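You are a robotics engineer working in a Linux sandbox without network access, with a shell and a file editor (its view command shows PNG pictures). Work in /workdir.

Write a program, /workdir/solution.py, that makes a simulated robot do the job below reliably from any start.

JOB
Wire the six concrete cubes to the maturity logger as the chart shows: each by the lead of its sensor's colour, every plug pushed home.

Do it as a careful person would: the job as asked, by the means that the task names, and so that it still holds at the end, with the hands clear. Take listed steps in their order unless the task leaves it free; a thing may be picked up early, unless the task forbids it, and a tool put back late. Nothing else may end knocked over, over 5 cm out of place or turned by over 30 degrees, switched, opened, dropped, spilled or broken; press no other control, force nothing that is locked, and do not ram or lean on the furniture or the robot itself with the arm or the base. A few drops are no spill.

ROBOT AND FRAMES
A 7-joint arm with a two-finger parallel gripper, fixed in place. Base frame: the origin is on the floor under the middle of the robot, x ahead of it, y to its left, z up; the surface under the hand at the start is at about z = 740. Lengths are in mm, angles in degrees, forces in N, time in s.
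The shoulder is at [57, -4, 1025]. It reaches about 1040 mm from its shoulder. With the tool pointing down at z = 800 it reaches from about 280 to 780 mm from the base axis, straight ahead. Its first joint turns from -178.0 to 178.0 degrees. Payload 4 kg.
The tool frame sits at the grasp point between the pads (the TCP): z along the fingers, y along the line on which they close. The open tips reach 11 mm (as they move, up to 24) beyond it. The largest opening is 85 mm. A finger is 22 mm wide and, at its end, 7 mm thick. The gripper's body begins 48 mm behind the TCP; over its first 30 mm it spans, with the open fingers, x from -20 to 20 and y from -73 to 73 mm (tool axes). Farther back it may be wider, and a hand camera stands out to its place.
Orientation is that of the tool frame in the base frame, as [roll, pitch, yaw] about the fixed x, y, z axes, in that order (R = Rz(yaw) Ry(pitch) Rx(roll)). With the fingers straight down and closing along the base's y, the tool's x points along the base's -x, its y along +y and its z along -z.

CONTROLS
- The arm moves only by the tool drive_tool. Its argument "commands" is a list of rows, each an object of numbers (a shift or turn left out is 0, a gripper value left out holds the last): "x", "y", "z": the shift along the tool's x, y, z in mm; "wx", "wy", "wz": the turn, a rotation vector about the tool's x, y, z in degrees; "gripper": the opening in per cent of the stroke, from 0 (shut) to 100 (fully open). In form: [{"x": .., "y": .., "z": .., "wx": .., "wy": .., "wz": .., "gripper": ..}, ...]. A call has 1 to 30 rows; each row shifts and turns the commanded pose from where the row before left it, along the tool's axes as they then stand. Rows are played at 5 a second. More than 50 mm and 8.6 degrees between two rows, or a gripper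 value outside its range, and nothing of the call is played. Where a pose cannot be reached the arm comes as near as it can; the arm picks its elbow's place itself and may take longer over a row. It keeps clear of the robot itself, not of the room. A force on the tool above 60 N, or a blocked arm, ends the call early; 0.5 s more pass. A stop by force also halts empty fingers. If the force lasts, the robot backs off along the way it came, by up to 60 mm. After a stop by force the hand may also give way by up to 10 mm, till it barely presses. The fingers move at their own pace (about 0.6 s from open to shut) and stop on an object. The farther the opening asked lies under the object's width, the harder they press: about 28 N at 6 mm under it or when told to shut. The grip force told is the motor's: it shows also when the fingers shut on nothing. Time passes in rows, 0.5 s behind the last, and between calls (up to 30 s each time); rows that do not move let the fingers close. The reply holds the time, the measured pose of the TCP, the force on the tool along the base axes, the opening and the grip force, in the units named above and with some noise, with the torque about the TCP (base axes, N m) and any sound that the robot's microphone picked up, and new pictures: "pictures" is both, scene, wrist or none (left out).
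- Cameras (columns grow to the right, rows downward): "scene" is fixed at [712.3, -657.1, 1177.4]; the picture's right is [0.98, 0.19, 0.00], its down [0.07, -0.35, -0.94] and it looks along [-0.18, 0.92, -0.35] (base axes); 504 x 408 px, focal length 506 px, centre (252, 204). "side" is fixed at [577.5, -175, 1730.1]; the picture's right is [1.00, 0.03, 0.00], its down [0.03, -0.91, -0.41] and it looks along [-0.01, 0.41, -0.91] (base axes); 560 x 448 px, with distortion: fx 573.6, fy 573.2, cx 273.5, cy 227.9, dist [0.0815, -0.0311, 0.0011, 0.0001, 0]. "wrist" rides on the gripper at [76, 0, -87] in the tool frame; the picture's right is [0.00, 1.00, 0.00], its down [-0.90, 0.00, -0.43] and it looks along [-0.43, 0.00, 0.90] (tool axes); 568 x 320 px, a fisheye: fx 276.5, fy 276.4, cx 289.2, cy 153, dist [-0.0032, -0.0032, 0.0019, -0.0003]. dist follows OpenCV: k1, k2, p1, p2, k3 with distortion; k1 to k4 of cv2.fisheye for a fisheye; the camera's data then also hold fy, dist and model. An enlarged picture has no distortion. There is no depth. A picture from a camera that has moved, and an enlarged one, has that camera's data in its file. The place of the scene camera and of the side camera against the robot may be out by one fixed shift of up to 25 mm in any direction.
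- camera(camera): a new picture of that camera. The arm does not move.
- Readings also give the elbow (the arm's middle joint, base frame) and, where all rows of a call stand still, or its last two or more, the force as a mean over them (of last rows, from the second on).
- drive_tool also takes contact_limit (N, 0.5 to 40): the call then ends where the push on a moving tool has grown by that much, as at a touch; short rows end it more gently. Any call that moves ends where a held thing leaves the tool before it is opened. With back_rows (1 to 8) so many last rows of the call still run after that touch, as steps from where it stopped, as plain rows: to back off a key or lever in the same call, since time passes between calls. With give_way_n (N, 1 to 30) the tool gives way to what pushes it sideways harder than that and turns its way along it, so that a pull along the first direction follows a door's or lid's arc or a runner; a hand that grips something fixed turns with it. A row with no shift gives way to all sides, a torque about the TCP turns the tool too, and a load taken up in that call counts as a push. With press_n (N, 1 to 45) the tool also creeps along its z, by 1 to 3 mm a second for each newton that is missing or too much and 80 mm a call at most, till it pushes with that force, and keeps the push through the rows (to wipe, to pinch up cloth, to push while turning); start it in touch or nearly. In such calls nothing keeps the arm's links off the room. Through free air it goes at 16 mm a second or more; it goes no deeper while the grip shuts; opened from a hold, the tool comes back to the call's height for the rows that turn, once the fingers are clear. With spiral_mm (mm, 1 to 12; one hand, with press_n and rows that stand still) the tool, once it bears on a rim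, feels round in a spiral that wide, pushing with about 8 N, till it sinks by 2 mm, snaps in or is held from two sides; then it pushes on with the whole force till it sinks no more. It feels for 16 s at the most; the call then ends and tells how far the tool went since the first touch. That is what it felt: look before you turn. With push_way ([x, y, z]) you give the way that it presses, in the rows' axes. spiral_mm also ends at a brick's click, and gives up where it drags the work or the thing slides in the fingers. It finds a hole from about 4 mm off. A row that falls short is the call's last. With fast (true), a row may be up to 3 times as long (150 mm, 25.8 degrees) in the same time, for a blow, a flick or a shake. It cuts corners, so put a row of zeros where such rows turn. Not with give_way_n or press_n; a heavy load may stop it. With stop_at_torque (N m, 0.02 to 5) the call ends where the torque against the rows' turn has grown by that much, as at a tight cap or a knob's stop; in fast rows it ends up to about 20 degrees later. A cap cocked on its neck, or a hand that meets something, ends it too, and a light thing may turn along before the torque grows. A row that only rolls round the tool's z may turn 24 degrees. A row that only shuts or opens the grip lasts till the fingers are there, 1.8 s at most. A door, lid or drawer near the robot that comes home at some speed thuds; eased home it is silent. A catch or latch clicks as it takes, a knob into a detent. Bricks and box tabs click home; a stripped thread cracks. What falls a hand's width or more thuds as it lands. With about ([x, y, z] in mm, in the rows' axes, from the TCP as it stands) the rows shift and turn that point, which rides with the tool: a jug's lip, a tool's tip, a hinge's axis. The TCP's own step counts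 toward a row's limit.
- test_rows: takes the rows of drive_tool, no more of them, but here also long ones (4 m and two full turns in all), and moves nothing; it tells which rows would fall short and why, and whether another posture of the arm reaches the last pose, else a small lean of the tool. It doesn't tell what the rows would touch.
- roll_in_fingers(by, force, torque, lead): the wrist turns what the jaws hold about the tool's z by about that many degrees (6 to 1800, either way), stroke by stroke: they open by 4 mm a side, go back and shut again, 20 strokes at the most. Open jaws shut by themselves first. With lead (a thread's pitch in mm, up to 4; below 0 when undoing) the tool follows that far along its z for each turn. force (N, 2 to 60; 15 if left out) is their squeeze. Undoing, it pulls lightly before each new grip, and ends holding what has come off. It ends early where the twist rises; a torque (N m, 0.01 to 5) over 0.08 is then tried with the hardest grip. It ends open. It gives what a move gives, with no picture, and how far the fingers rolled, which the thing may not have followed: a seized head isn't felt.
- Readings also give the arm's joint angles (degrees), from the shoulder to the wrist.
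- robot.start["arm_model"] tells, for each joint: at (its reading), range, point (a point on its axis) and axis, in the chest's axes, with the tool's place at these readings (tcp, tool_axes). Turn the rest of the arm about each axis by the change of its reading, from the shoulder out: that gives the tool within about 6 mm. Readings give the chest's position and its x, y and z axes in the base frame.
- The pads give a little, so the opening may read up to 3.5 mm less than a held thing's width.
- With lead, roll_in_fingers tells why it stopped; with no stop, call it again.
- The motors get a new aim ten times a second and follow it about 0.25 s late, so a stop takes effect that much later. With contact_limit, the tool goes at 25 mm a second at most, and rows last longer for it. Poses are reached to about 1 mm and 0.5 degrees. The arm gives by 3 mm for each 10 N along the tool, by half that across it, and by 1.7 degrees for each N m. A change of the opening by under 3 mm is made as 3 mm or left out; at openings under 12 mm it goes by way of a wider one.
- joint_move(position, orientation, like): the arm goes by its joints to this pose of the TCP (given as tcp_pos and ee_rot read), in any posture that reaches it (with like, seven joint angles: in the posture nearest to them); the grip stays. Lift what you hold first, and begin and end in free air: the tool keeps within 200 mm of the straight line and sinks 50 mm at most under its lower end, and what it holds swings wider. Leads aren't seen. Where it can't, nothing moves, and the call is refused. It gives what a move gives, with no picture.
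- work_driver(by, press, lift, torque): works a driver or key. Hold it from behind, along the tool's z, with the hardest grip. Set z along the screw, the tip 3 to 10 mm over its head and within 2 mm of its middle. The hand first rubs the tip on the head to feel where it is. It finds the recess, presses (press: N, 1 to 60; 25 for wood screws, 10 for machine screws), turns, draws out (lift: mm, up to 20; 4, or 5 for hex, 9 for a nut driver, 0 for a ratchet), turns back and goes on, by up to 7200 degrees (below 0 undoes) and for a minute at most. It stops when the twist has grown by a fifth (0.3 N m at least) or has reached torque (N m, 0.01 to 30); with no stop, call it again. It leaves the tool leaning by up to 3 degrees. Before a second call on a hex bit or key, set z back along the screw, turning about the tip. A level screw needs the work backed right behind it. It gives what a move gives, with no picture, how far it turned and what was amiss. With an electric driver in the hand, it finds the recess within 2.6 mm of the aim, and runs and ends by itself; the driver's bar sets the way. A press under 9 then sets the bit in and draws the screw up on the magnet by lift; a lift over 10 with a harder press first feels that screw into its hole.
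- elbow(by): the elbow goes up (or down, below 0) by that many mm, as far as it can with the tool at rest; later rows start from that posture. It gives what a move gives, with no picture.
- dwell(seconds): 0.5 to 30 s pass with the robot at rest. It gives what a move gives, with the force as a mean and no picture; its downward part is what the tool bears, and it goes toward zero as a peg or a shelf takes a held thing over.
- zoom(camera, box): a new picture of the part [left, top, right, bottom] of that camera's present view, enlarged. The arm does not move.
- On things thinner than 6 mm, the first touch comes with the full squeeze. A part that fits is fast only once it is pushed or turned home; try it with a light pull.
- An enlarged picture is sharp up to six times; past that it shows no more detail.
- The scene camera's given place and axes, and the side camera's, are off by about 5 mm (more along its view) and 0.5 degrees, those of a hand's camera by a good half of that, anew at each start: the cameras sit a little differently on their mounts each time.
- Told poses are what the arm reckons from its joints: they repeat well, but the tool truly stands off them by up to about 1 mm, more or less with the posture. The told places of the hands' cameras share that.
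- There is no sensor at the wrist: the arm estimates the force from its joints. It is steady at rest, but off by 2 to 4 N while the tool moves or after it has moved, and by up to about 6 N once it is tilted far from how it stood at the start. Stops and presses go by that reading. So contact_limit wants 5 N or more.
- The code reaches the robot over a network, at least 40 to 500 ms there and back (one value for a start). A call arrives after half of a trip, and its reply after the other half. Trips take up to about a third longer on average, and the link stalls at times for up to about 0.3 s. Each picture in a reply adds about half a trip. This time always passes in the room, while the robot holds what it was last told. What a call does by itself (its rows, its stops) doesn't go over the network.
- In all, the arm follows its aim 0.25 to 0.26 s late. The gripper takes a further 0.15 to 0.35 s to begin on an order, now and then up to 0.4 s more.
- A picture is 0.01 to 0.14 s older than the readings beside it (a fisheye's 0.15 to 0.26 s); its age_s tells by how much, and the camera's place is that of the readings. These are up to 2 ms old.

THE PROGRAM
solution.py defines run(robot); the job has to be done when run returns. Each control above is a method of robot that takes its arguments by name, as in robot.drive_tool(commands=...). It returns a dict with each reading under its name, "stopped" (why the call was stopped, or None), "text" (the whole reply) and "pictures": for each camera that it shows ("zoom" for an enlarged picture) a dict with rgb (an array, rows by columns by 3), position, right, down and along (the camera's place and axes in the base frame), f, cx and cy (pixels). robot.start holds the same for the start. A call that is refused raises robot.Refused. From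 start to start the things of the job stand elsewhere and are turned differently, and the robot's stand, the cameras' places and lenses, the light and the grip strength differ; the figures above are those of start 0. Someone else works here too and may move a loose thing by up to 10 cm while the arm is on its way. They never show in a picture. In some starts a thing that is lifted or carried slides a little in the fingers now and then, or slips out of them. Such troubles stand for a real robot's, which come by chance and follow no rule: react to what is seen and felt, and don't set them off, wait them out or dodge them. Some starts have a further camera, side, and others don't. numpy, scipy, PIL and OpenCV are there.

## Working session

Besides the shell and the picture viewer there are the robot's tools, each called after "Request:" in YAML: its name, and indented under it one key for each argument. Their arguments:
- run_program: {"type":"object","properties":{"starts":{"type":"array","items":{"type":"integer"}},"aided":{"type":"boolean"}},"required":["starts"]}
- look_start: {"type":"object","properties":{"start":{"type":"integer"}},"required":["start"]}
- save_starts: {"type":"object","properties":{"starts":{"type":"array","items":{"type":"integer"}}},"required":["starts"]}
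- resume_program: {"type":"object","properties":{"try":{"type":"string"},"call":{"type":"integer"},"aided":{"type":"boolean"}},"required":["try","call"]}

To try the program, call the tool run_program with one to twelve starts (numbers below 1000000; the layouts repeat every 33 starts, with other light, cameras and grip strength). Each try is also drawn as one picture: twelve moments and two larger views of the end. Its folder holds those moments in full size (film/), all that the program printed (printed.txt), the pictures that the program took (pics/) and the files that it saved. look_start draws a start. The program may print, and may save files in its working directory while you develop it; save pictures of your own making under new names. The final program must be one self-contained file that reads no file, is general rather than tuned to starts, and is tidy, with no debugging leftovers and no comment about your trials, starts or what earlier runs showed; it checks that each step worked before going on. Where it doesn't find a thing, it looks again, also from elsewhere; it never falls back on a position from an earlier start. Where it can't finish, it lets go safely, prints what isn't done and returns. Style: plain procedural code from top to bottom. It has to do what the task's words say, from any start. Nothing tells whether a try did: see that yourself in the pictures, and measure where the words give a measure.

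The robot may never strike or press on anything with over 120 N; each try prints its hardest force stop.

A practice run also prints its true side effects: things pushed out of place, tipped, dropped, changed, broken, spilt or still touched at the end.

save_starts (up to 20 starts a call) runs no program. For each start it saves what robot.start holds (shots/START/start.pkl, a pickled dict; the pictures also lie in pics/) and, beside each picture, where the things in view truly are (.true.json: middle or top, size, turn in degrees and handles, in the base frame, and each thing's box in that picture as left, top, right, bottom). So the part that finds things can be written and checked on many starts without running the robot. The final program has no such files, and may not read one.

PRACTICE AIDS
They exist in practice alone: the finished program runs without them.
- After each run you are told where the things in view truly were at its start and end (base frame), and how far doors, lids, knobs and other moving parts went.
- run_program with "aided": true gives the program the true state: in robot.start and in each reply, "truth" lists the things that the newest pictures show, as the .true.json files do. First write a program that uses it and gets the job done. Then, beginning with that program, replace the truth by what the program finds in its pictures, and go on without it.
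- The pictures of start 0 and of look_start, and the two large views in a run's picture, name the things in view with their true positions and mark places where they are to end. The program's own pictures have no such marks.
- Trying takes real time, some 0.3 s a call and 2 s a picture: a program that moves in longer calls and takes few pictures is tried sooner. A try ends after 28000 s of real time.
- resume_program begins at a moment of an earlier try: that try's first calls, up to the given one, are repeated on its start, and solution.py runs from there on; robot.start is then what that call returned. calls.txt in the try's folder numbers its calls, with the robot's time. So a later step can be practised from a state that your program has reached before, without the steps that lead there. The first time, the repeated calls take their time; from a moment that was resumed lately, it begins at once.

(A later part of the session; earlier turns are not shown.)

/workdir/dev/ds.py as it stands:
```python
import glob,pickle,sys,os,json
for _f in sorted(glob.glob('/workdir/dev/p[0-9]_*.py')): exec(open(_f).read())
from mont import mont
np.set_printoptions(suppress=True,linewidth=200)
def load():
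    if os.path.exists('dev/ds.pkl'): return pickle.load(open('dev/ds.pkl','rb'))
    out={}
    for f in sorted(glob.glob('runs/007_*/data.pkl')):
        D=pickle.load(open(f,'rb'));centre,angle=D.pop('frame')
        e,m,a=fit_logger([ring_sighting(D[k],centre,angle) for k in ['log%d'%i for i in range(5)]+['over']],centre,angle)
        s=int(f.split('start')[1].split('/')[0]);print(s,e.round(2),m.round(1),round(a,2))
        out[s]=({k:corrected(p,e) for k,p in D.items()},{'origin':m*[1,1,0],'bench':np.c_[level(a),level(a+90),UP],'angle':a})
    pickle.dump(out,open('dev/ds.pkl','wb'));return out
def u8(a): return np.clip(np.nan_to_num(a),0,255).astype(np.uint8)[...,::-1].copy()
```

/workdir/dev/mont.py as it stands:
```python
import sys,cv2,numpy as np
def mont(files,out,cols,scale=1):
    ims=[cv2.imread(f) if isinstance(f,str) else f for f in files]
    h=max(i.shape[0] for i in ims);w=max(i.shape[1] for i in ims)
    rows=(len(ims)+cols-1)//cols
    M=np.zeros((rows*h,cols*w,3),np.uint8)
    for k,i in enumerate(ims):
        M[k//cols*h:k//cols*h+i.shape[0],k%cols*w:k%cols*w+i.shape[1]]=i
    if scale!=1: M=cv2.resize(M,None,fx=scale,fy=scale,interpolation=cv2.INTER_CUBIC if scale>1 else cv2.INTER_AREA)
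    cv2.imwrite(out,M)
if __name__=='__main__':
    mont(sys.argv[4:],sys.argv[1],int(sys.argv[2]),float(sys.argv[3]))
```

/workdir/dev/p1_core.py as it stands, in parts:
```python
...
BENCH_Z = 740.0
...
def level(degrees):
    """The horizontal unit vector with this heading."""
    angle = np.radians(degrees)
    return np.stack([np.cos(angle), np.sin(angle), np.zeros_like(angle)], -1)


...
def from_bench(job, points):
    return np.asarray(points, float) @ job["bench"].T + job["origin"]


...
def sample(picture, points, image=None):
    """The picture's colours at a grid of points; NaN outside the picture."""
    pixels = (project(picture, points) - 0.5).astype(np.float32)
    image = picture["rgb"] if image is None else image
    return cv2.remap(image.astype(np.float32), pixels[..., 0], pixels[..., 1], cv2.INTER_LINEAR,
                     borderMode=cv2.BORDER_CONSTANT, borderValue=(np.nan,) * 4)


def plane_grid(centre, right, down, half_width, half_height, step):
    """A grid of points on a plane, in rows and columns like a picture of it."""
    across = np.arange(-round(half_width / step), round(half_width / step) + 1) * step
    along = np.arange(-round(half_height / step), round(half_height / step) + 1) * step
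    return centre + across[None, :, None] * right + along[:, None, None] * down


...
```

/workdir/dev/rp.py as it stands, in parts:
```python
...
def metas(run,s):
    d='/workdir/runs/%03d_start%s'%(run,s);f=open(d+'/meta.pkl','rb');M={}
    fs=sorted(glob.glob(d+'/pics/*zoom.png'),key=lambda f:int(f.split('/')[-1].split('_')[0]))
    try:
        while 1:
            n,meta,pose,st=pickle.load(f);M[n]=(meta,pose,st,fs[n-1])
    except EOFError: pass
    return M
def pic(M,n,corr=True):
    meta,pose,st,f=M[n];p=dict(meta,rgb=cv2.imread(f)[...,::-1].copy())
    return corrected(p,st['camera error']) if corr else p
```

```bash
cd /workdir; cat dev/rp.py; cat dev/multi.py; ls runs/019_start12 runs/019_start12/pics; for s in 12 14 16 17 20 21 22 23 24 25 26 27; do echo "== $s"; cat runs/019_start$s/log.txt | grep -v ' way ' | cut -c1-220; done
```

```text
from ds import *
def metas(run,s):
    d='/workdir/runs/%03d_start%s'%(run,s);f=open(d+'/meta.pkl','rb');M={}
    fs=sorted(glob.glob(d+'/pics/*zoom.png'),key=lambda f:int(f.split('/')[-1].split('_')[0]))
    try:
        while 1:
            n,meta,pose,st=pickle.load(f);M[n]=(meta,pose,st,fs[n-1])
    except EOFError: pass
    return M
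def pic(M,n,corr=True):
    meta,pose,st,f=M[n];p=dict(meta,rgb=cv2.imread(f)[...,::-1].copy())
    return corrected(p,st['camera error']) if corr else p
import sys,glob,cv2,numpy as np
from mont import mont
# multi.py RUN cols scale s:n-m ...
ims=[]
for a in sys.argv[4:]:
    s,r=a.split(':');run='/workdir/runs/%s_start%s'%(sys.argv[1].zfill(3),s)
    fs=sorted(glob.glob(run+'/pics/*zoom.png'),key=lambda f:int(f.split('/')[-1].split('_')[0]))
    for part in r.split(','):
        x,*y=part.split('-')
        for n in range(int(x),int(y[0] if y else x)+1):
            i=cv2.imread(fs[n-1]);cv2.putText(i,'%s#%d'%(s,n),(5,i.shape[0]-15),0,1.5,(255,0,255),3);ims.append(i)
mont(ims,'/workdir/dev/a.png',int(sys.argv[2]),float(sys.argv[3]))
runs/019_start12:
calls.txt
film
film.png
log.txt
meta.pkl
pics
printed.txt
solution.py

runs/019_start12/pics:
000_scene.json
000_scene.png
000_side.json
000_side.png
000_wrist.json
000_wrist.png
006_zoom.json
006_zoom.png
010_zoom.json
010_zoom.png
015_zoom.json
015_zoom.png
019_zoom.json
019_zoom.png
029_zoom.json
029_zoom.png
035_zoom.json
035_zoom.png
040_zoom.json
040_zoom.png
048_zoom.json
048_zoom.png
055_zoom.json
055_zoom.png
060_zoom.json
060_zoom.png
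066_zoom.json
066_zoom.png
072_zoom.json
072_zoom.png
== 12
62 #7 logger 0.95 [319.1, -319.9, 791.3] 270.02 [0.8, 0.2, 7.8, 0.2, -0.0, -0.0] [6, 6, 6, 6, 6, 6] [-320.0, -259.0, 1024.9]
85 #9 cubes {'yellow': [319.0, -3.0], 'red': [-305.0, 49.0], 'blue': [191.0, 24.0], 'purple': [445.0, 22.0], 'white': [-178.0, 7.0], 'green': [-436.0, -13.0]}
95 #10 chart {'green': 4, 'red': 1, 'white': 5, 'blue': 2, 'yellow': 6, 'purple': 3} [-23.3, 361.8, 0.0]
== 14
60 #7 logger 0.98 [370.3, -219.3, 791.3] 270.14 [3.0, 1.2, -3.2, -0.0, -0.0, -0.0] [6, 6, 6, 6, 6, 6] [-220.0, -309.6, 1024.9]
82 #9 cubes {'yellow': [318.0, -17.0], 'red': [-310.0, 7.0], 'blue': [180.0, -18.0], 'purple': [439.0, -0.0], 'green': [-444.0, 21.0], 'white': [-177.0, -16.0]}
90 #10 chart {'green': 4, 'red': 1, 'white': 5, 'blue': 2, 'yellow': 6, 'purple': 3} [-85.3, 371.4, 0.0]
== 16
58 #7 logger 0.98 [523.5, 142.0, 791.3] 315.31 [0.7, -0.2, -3.2, -0.0, -0.3, 0.2] [6, 6, 6, 6, 6, 6] [-229.6, -427.0, 1025.0]
86 #9 cubes {'yellow': [322.0, 7.0], 'red': [-316.0, 36.0], 'white': [-181.0, -11.0], 'purple': [445.0, 27.0], 'blue': [181.0, 14.0], 'green': [-449.0, 8.0]}
99 #10 chart {'green': 4, 'red': 1, 'white': 5, 'blue': 2, 'yellow': 6, 'purple': 3} [-91.3, 349.8, 0.0]
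== 17
61 #7 logger 0.97 [522.3, 211.8, 791.3] 315.05 [2.4, 0.9, 1.8, 0.1, 0.1, -0.1] [6, 6, 6, 6, 6, 6] [-177.5, -476.5, 1024.9]
94 #9 cubes {'yellow': [307.0, -30.0], 'red': [-318.0, -14.0], 'purple': [448.0, 8.0], 'white': [-179.0, 5.0], 'blue': [178.0, 4.0], 'green': [-442.0, -3.0]}
109 #10 chart {'green': 4, 'red': 1, 'white': 5, 'blue': 2, 'yellow': 6, 'purple': 3} [5.6, 329.5, 0.0]
== 20
64 #7 logger 0.96 [523.6, 71.5, 791.3] 315.21 [-0.1, -0.6, -1.8, 0.2, -0.1, 0.0] [6, 6, 6, 6, 6, 6] [-278.8, -377.3, 1024.7]
90 #9 cubes {'yellow': [319.0, 29.0], 'red': [-309.0, 23.0], 'white': [-185.0, 44.0], 'blue': [186.0, -26.0], 'purple': [445.0, -28.0], 'green': [-436.0, -24.0]}
101 #10 chart {'green': 4, 'red': 1, 'white': 5, 'blue': 2, 'yellow': 6, 'purple': 3} [-12.5, 352.3, 0.0]
== 21
69 #7 logger 0.98 [558.2, 107.3, 791.3] 315.01 [-0.3, 3.2, 3.8, -0.1, 0.1, -0.3] [6, 6, 6, 6, 6, 6] [-276.6, -428.2, 1024.8]
104 #9 cubes {'yellow': [316.0, -21.0], 'red': [-311.0, 19.0], 'white': [-193.0, 9.0], 'blue': [196.0, 13.0], 'purple': [443.0, 51.0], 'green': [-435.0, 45.0]}
118 #10 chart {'green': 4, 'red': 1, 'white': 5, 'blue': 2, 'yellow': 6, 'purple': 3} [-108.8, 321.6, 0.0]
== 22
61 #7 logger 0.98 [370.3, -270.4, 791.3] 270.06 [0.7, -0.5, 0.6, 0.2, -0.1, -0.1] [6, 6, 6, 6, 6, 6] [-270.9, -310.1, 1024.8]
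82 #9 cubes {'yellow': [319.0, -2.0], 'red': [-325.0, -6.0], 'white': [-188.0, -9.0], 'blue': [191.0, 23.0], 'purple': [441.0, 3.0], 'green': [-449.0, 20.0]}
92 #10 chart {'green': 4, 'red': 1, 'white': 5, 'blue': 2, 'yellow': 6, 'purple': 3} [63.4, 368.1, 0.0]
== 23
64 #7 logger 0.99 [452.0, 141.5, 791.3] 315.08 [-3.0, -0.6, -4.4, 0.2, -0.1, -0.1] [6, 6, 6, 6, 6, 6] [-177.7, -377.2, 1024.7]
87 #9 cubes {'yellow': [323.0, 5.0], 'red': [-315.0, -25.0], 'blue': [189.0, -23.0], 'purple': [439.0, -26.0], 'green': [-448.0, 9.0], 'white': [-178.0, 7.0]}
98 #10 chart {'green': 4, 'red': 1, 'white': 5, 'blue': 2, 'yellow': 6, 'purple': 3} [-84.1, 356.2, 0.0]
== 24
66 #7 logger 0.98 [369.8, -220.3, 791.3] 270.06 [0.5, 0.2, -1.8, 0.1, 0.1, 0.1] [6, 6, 6, 6, 6, 6] [-220.7, -309.4, 1024.7]
94 #9 cubes {'yellow': [313.0, 23.0], 'red': [-321.0, -16.0], 'blue': [194.0, 18.0], 'purple': [440.0, 39.0], 'green': [-446.0, 21.0], 'white': [-197.0, 27.0]}
105 #10 chart {'green': 4, 'red': 1, 'white': 5, 'blue': 2, 'yellow': 6, 'purple': 3} [-20.5, 363.7, 0.0]
== 25
67 #7 logger 0.94 [488.0, 175.7, 791.3] 314.96 [-1.5, -2.1, 3.2, 0.1, -0.0, 0.0] [6, 6, 6, 5, 6, 6] [-178.1, -427.0, 1024.9]
96 #9 cubes {'red': [-315.0, 12.0], 'yellow': [322.0, -12.0], 'purple': [445.0, 35.0], 'blue': [182.0, 17.0], 'green': [-444.0, 23.0], 'white': [-179.0, 25.0]}
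110 #10 chart {'green': 4, 'red': 1, 'white': 5, 'blue': 2, 'yellow': 6, 'purple': 3} [13.6, 349.7, 0.0]
== 26
62 #7 logger 0.96 [370.3, -220.6, 791.3] 269.86 [-1.2, -0.9, 2.8, 0.2, -0.4, -0.1] [6, 6, 6, 6, 6, 6] [-219.8, -310.8, 1024.9]
88 #9 cubes {'yellow': [311.0, -3.0], 'white': [-186.0, -6.0], 'red': [-314.0, 11.0], 'blue': [178.0, 11.0], 'purple': [439.0, 33.0], 'green': [-448.0, 8.0]}
99 #10 chart {'green': 4, 'red': 1, 'white': 5, 'blue': 2, 'yellow': 6, 'purple': 3} [23.8, 326.8, 0.0]
== 27
57 #7 logger 0.97 [369.9, -319.5, 791.3] 269.87 [2.3, 2.0, 0.6, -0.1, 0.0, -0.0] [6, 6, 6, 6, 6, 6] [-318.7, -310.6, 1024.9]
79 #9 cubes {'yellow': [320.0, -24.0], 'red': [-314.0, 11.0], 'blue': [186.0, -12.0], 'purple': [444.0, 8.0], 'green': [-436.0, 14.0], 'white': [-172.0, 22.0]}
92 #10 chart {'green': 4, 'red': 1, 'white': 5, 'blue': 2, 'yellow': 6, 'purple': 3} [-19.4, 302.0, 0.0]
```

```bash
cd /workdir; cat > dev/t22.py <<'EOF'
from rp import *
from mont import mont
import sys
ims=[]
for s in sys.argv[1:]:
    M=metas(19,s)
    for n in (11,12):
        p=pic(M,n); job=M[n][2]
        c=from_bench(job,[-250 if n==11 else 250,200,BENCH_Z+3])
        g=plane_grid(c,level(job['angle']),level(job['angle']-90),270,170,0.6)
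        im=np.nan_to_num(sample(p,g)).astype(np.uint8)[...,::-1].copy()
        cv2.putText(im,str(s),(5,30),0,1,(255,0,255),2)
        ims.append(im)
mont(ims,'/workdir/dev/a.png',2,1.0)
EOF
cat dev/ds.py | head -30; cat dev/mont.py; python3 dev/t22.py 12 14 16
```

```text
import glob,pickle,sys,os,json
for _f in sorted(glob.glob('/workdir/dev/p[0-9]_*.py')): exec(open(_f).read())
from mont import mont
np.set_printoptions(suppress=True,linewidth=200)
def load():
    if os.path.exists('dev/ds.pkl'): return pickle.load(open('dev/ds.pkl','rb'))
    out={}
    for f in sorted(glob.glob('runs/007_*/data.pkl')):
        D=pickle.load(open(f,'rb'));centre,angle=D.pop('frame')
        e,m,a=fit_logger([ring_sighting(D[k],centre,angle) for k in ['log%d'%i for i in range(5)]+['over']],centre,angle)
        s=int(f.split('start')[1].split('/')[0]);print(s,e.round(2),m.round(1),round(a,2))
        out[s]=({k:corrected(p,e) for k,p in D.items()},{'origin':m*[1,1,0],'bench':np.c_[level(a),level(a+90),UP],'angle':a})
    pickle.dump(out,open('dev/ds.pkl','wb'));return out
def u8(a): return np.clip(np.nan_to_num(a),0,255).astype(np.uint8)[...,::-1].copy()
import sys,cv2,numpy as np
def mont(files,out,cols,scale=1):
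    ims=[cv2.imread(f) if isinstance(f,str) else f for f in files]
    h=max(i.shape[0] for i in ims);w=max(i.shape[1] for i in ims)
    rows=(len(ims)+cols-1)//cols
    M=np.zeros((rows*h,cols*w,3),np.uint8)
    for k,i in enumerate(ims):
        M[k//cols*h:k//cols*h+i.shape[0],k%cols*w:k%cols*w+i.shape[1]]=i
    if scale!=1: M=cv2.resize(M,None,fx=scale,fy=scale,interpolation=cv2.INTER_CUBIC if scale>1 else cv2.INTER_AREA)
    cv2.imwrite(out,M)
if __name__=='__main__':
    mont(sys.argv[4:],sys.argv[1],int(sys.argv[2]),float(sys.argv[3]))
```

View /workdir/dev/a.png

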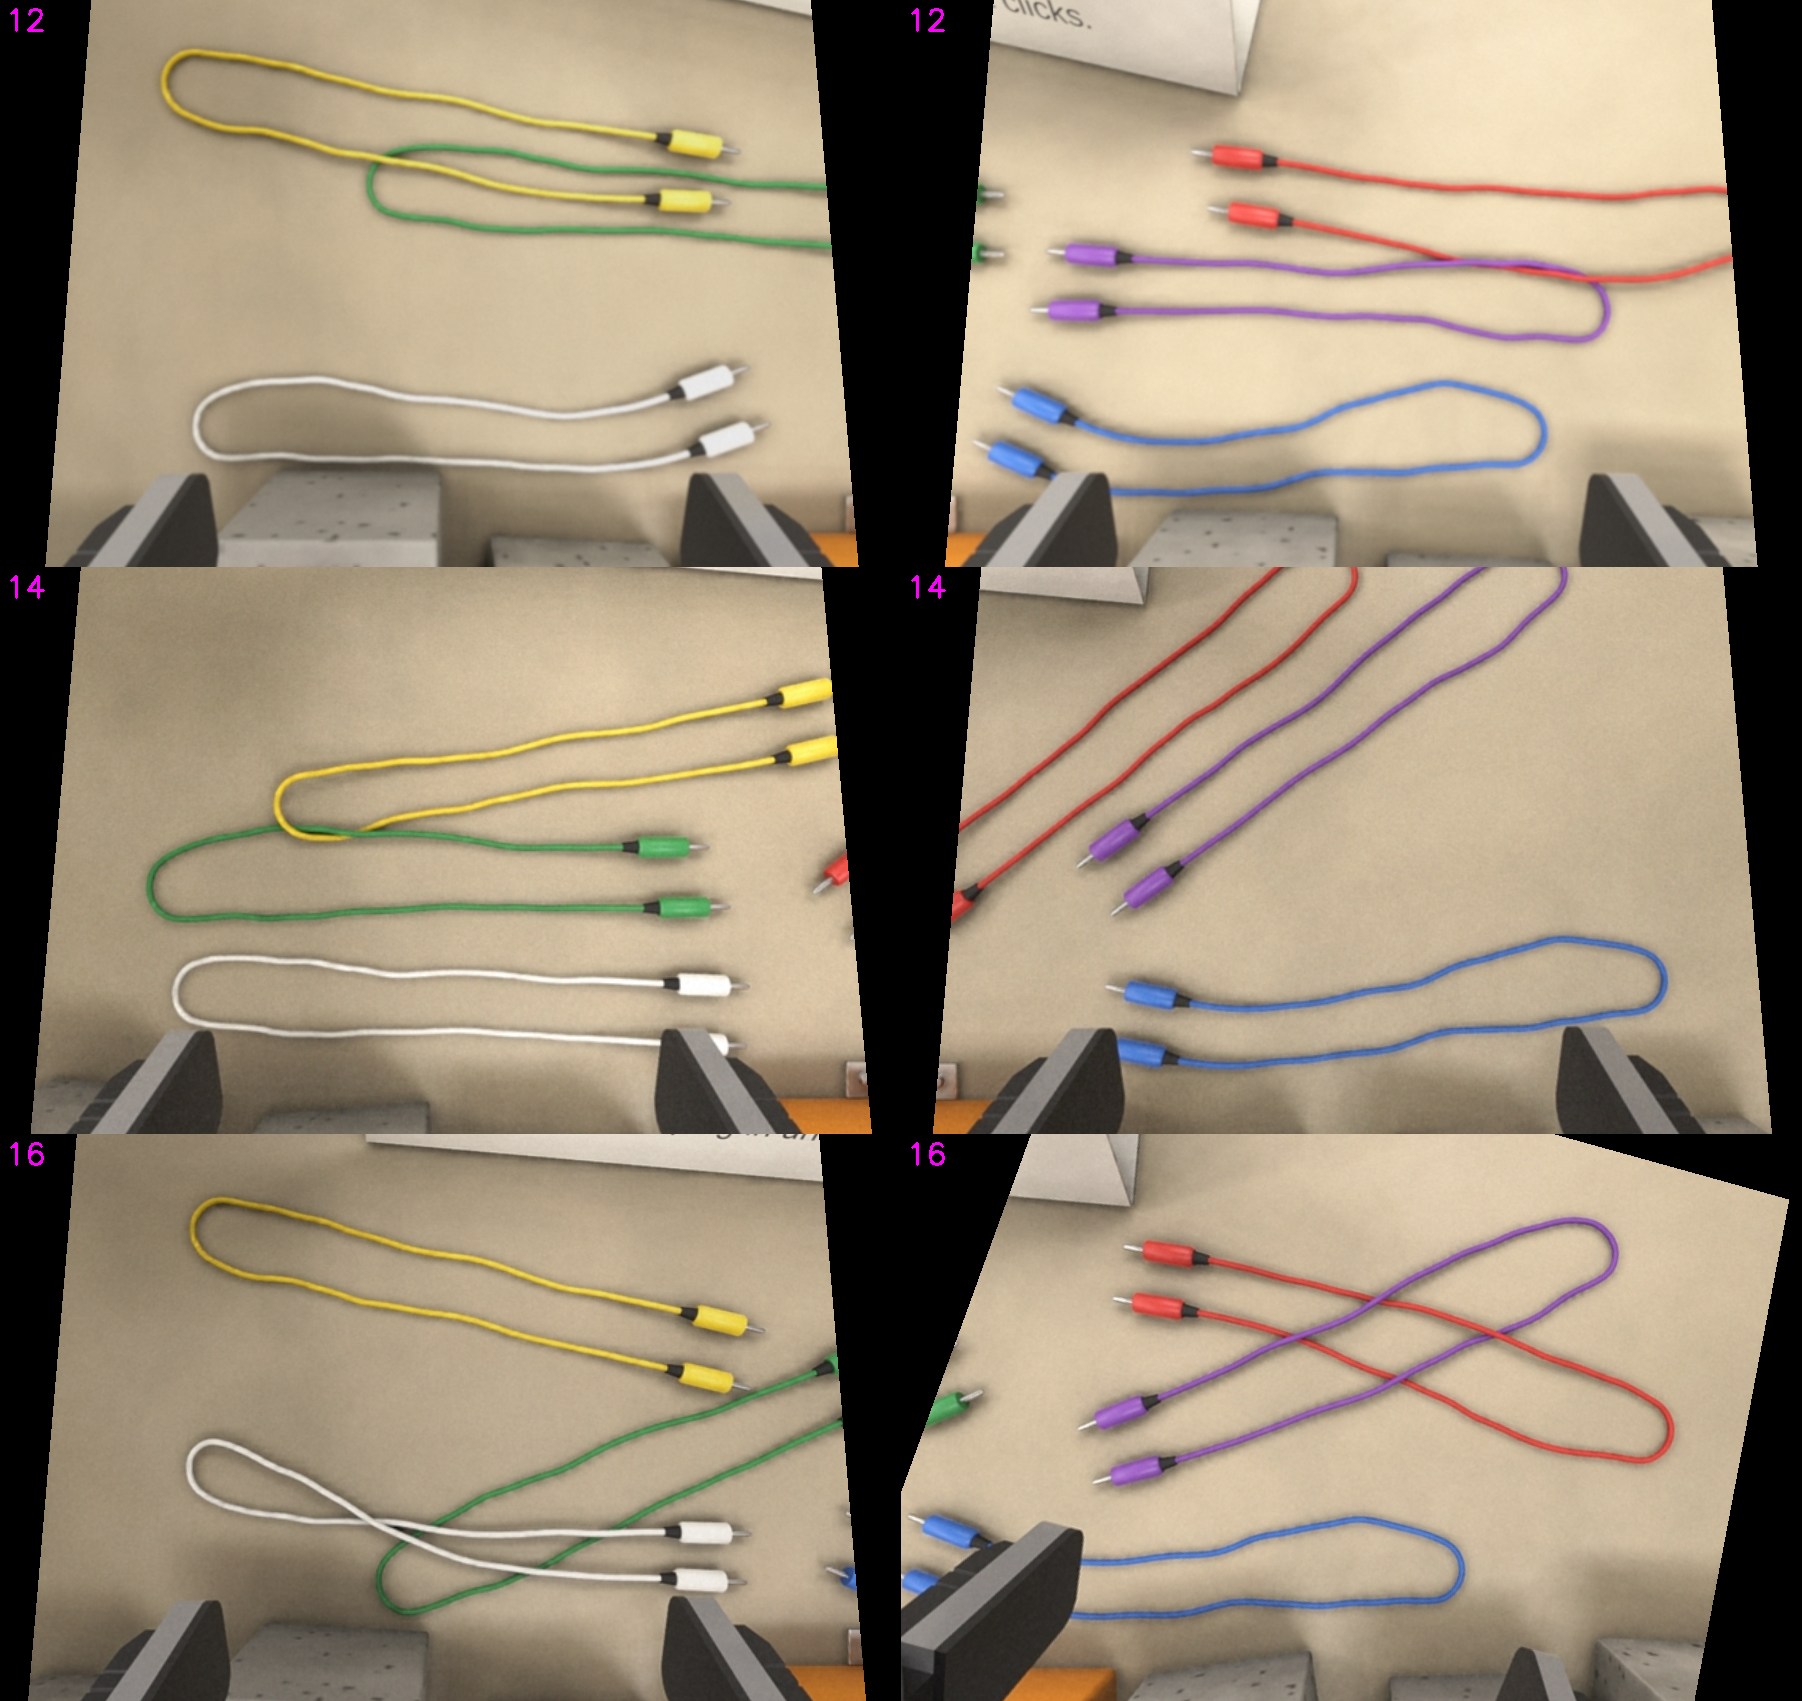

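```bash
cd /workdir; sed -i "s/mont(ims,'\/workdir\/dev\/a.png',2,1.0)/mont(ims,'\/workdir\/dev\/a.png',2,0.85)/" dev/t22.py; python3 dev/t22.py 17 20 21 22; cp dev/a.png dev/b.png;  python3 dev/t22.py 23 24 25 26 27
```

```text
(no output)
```

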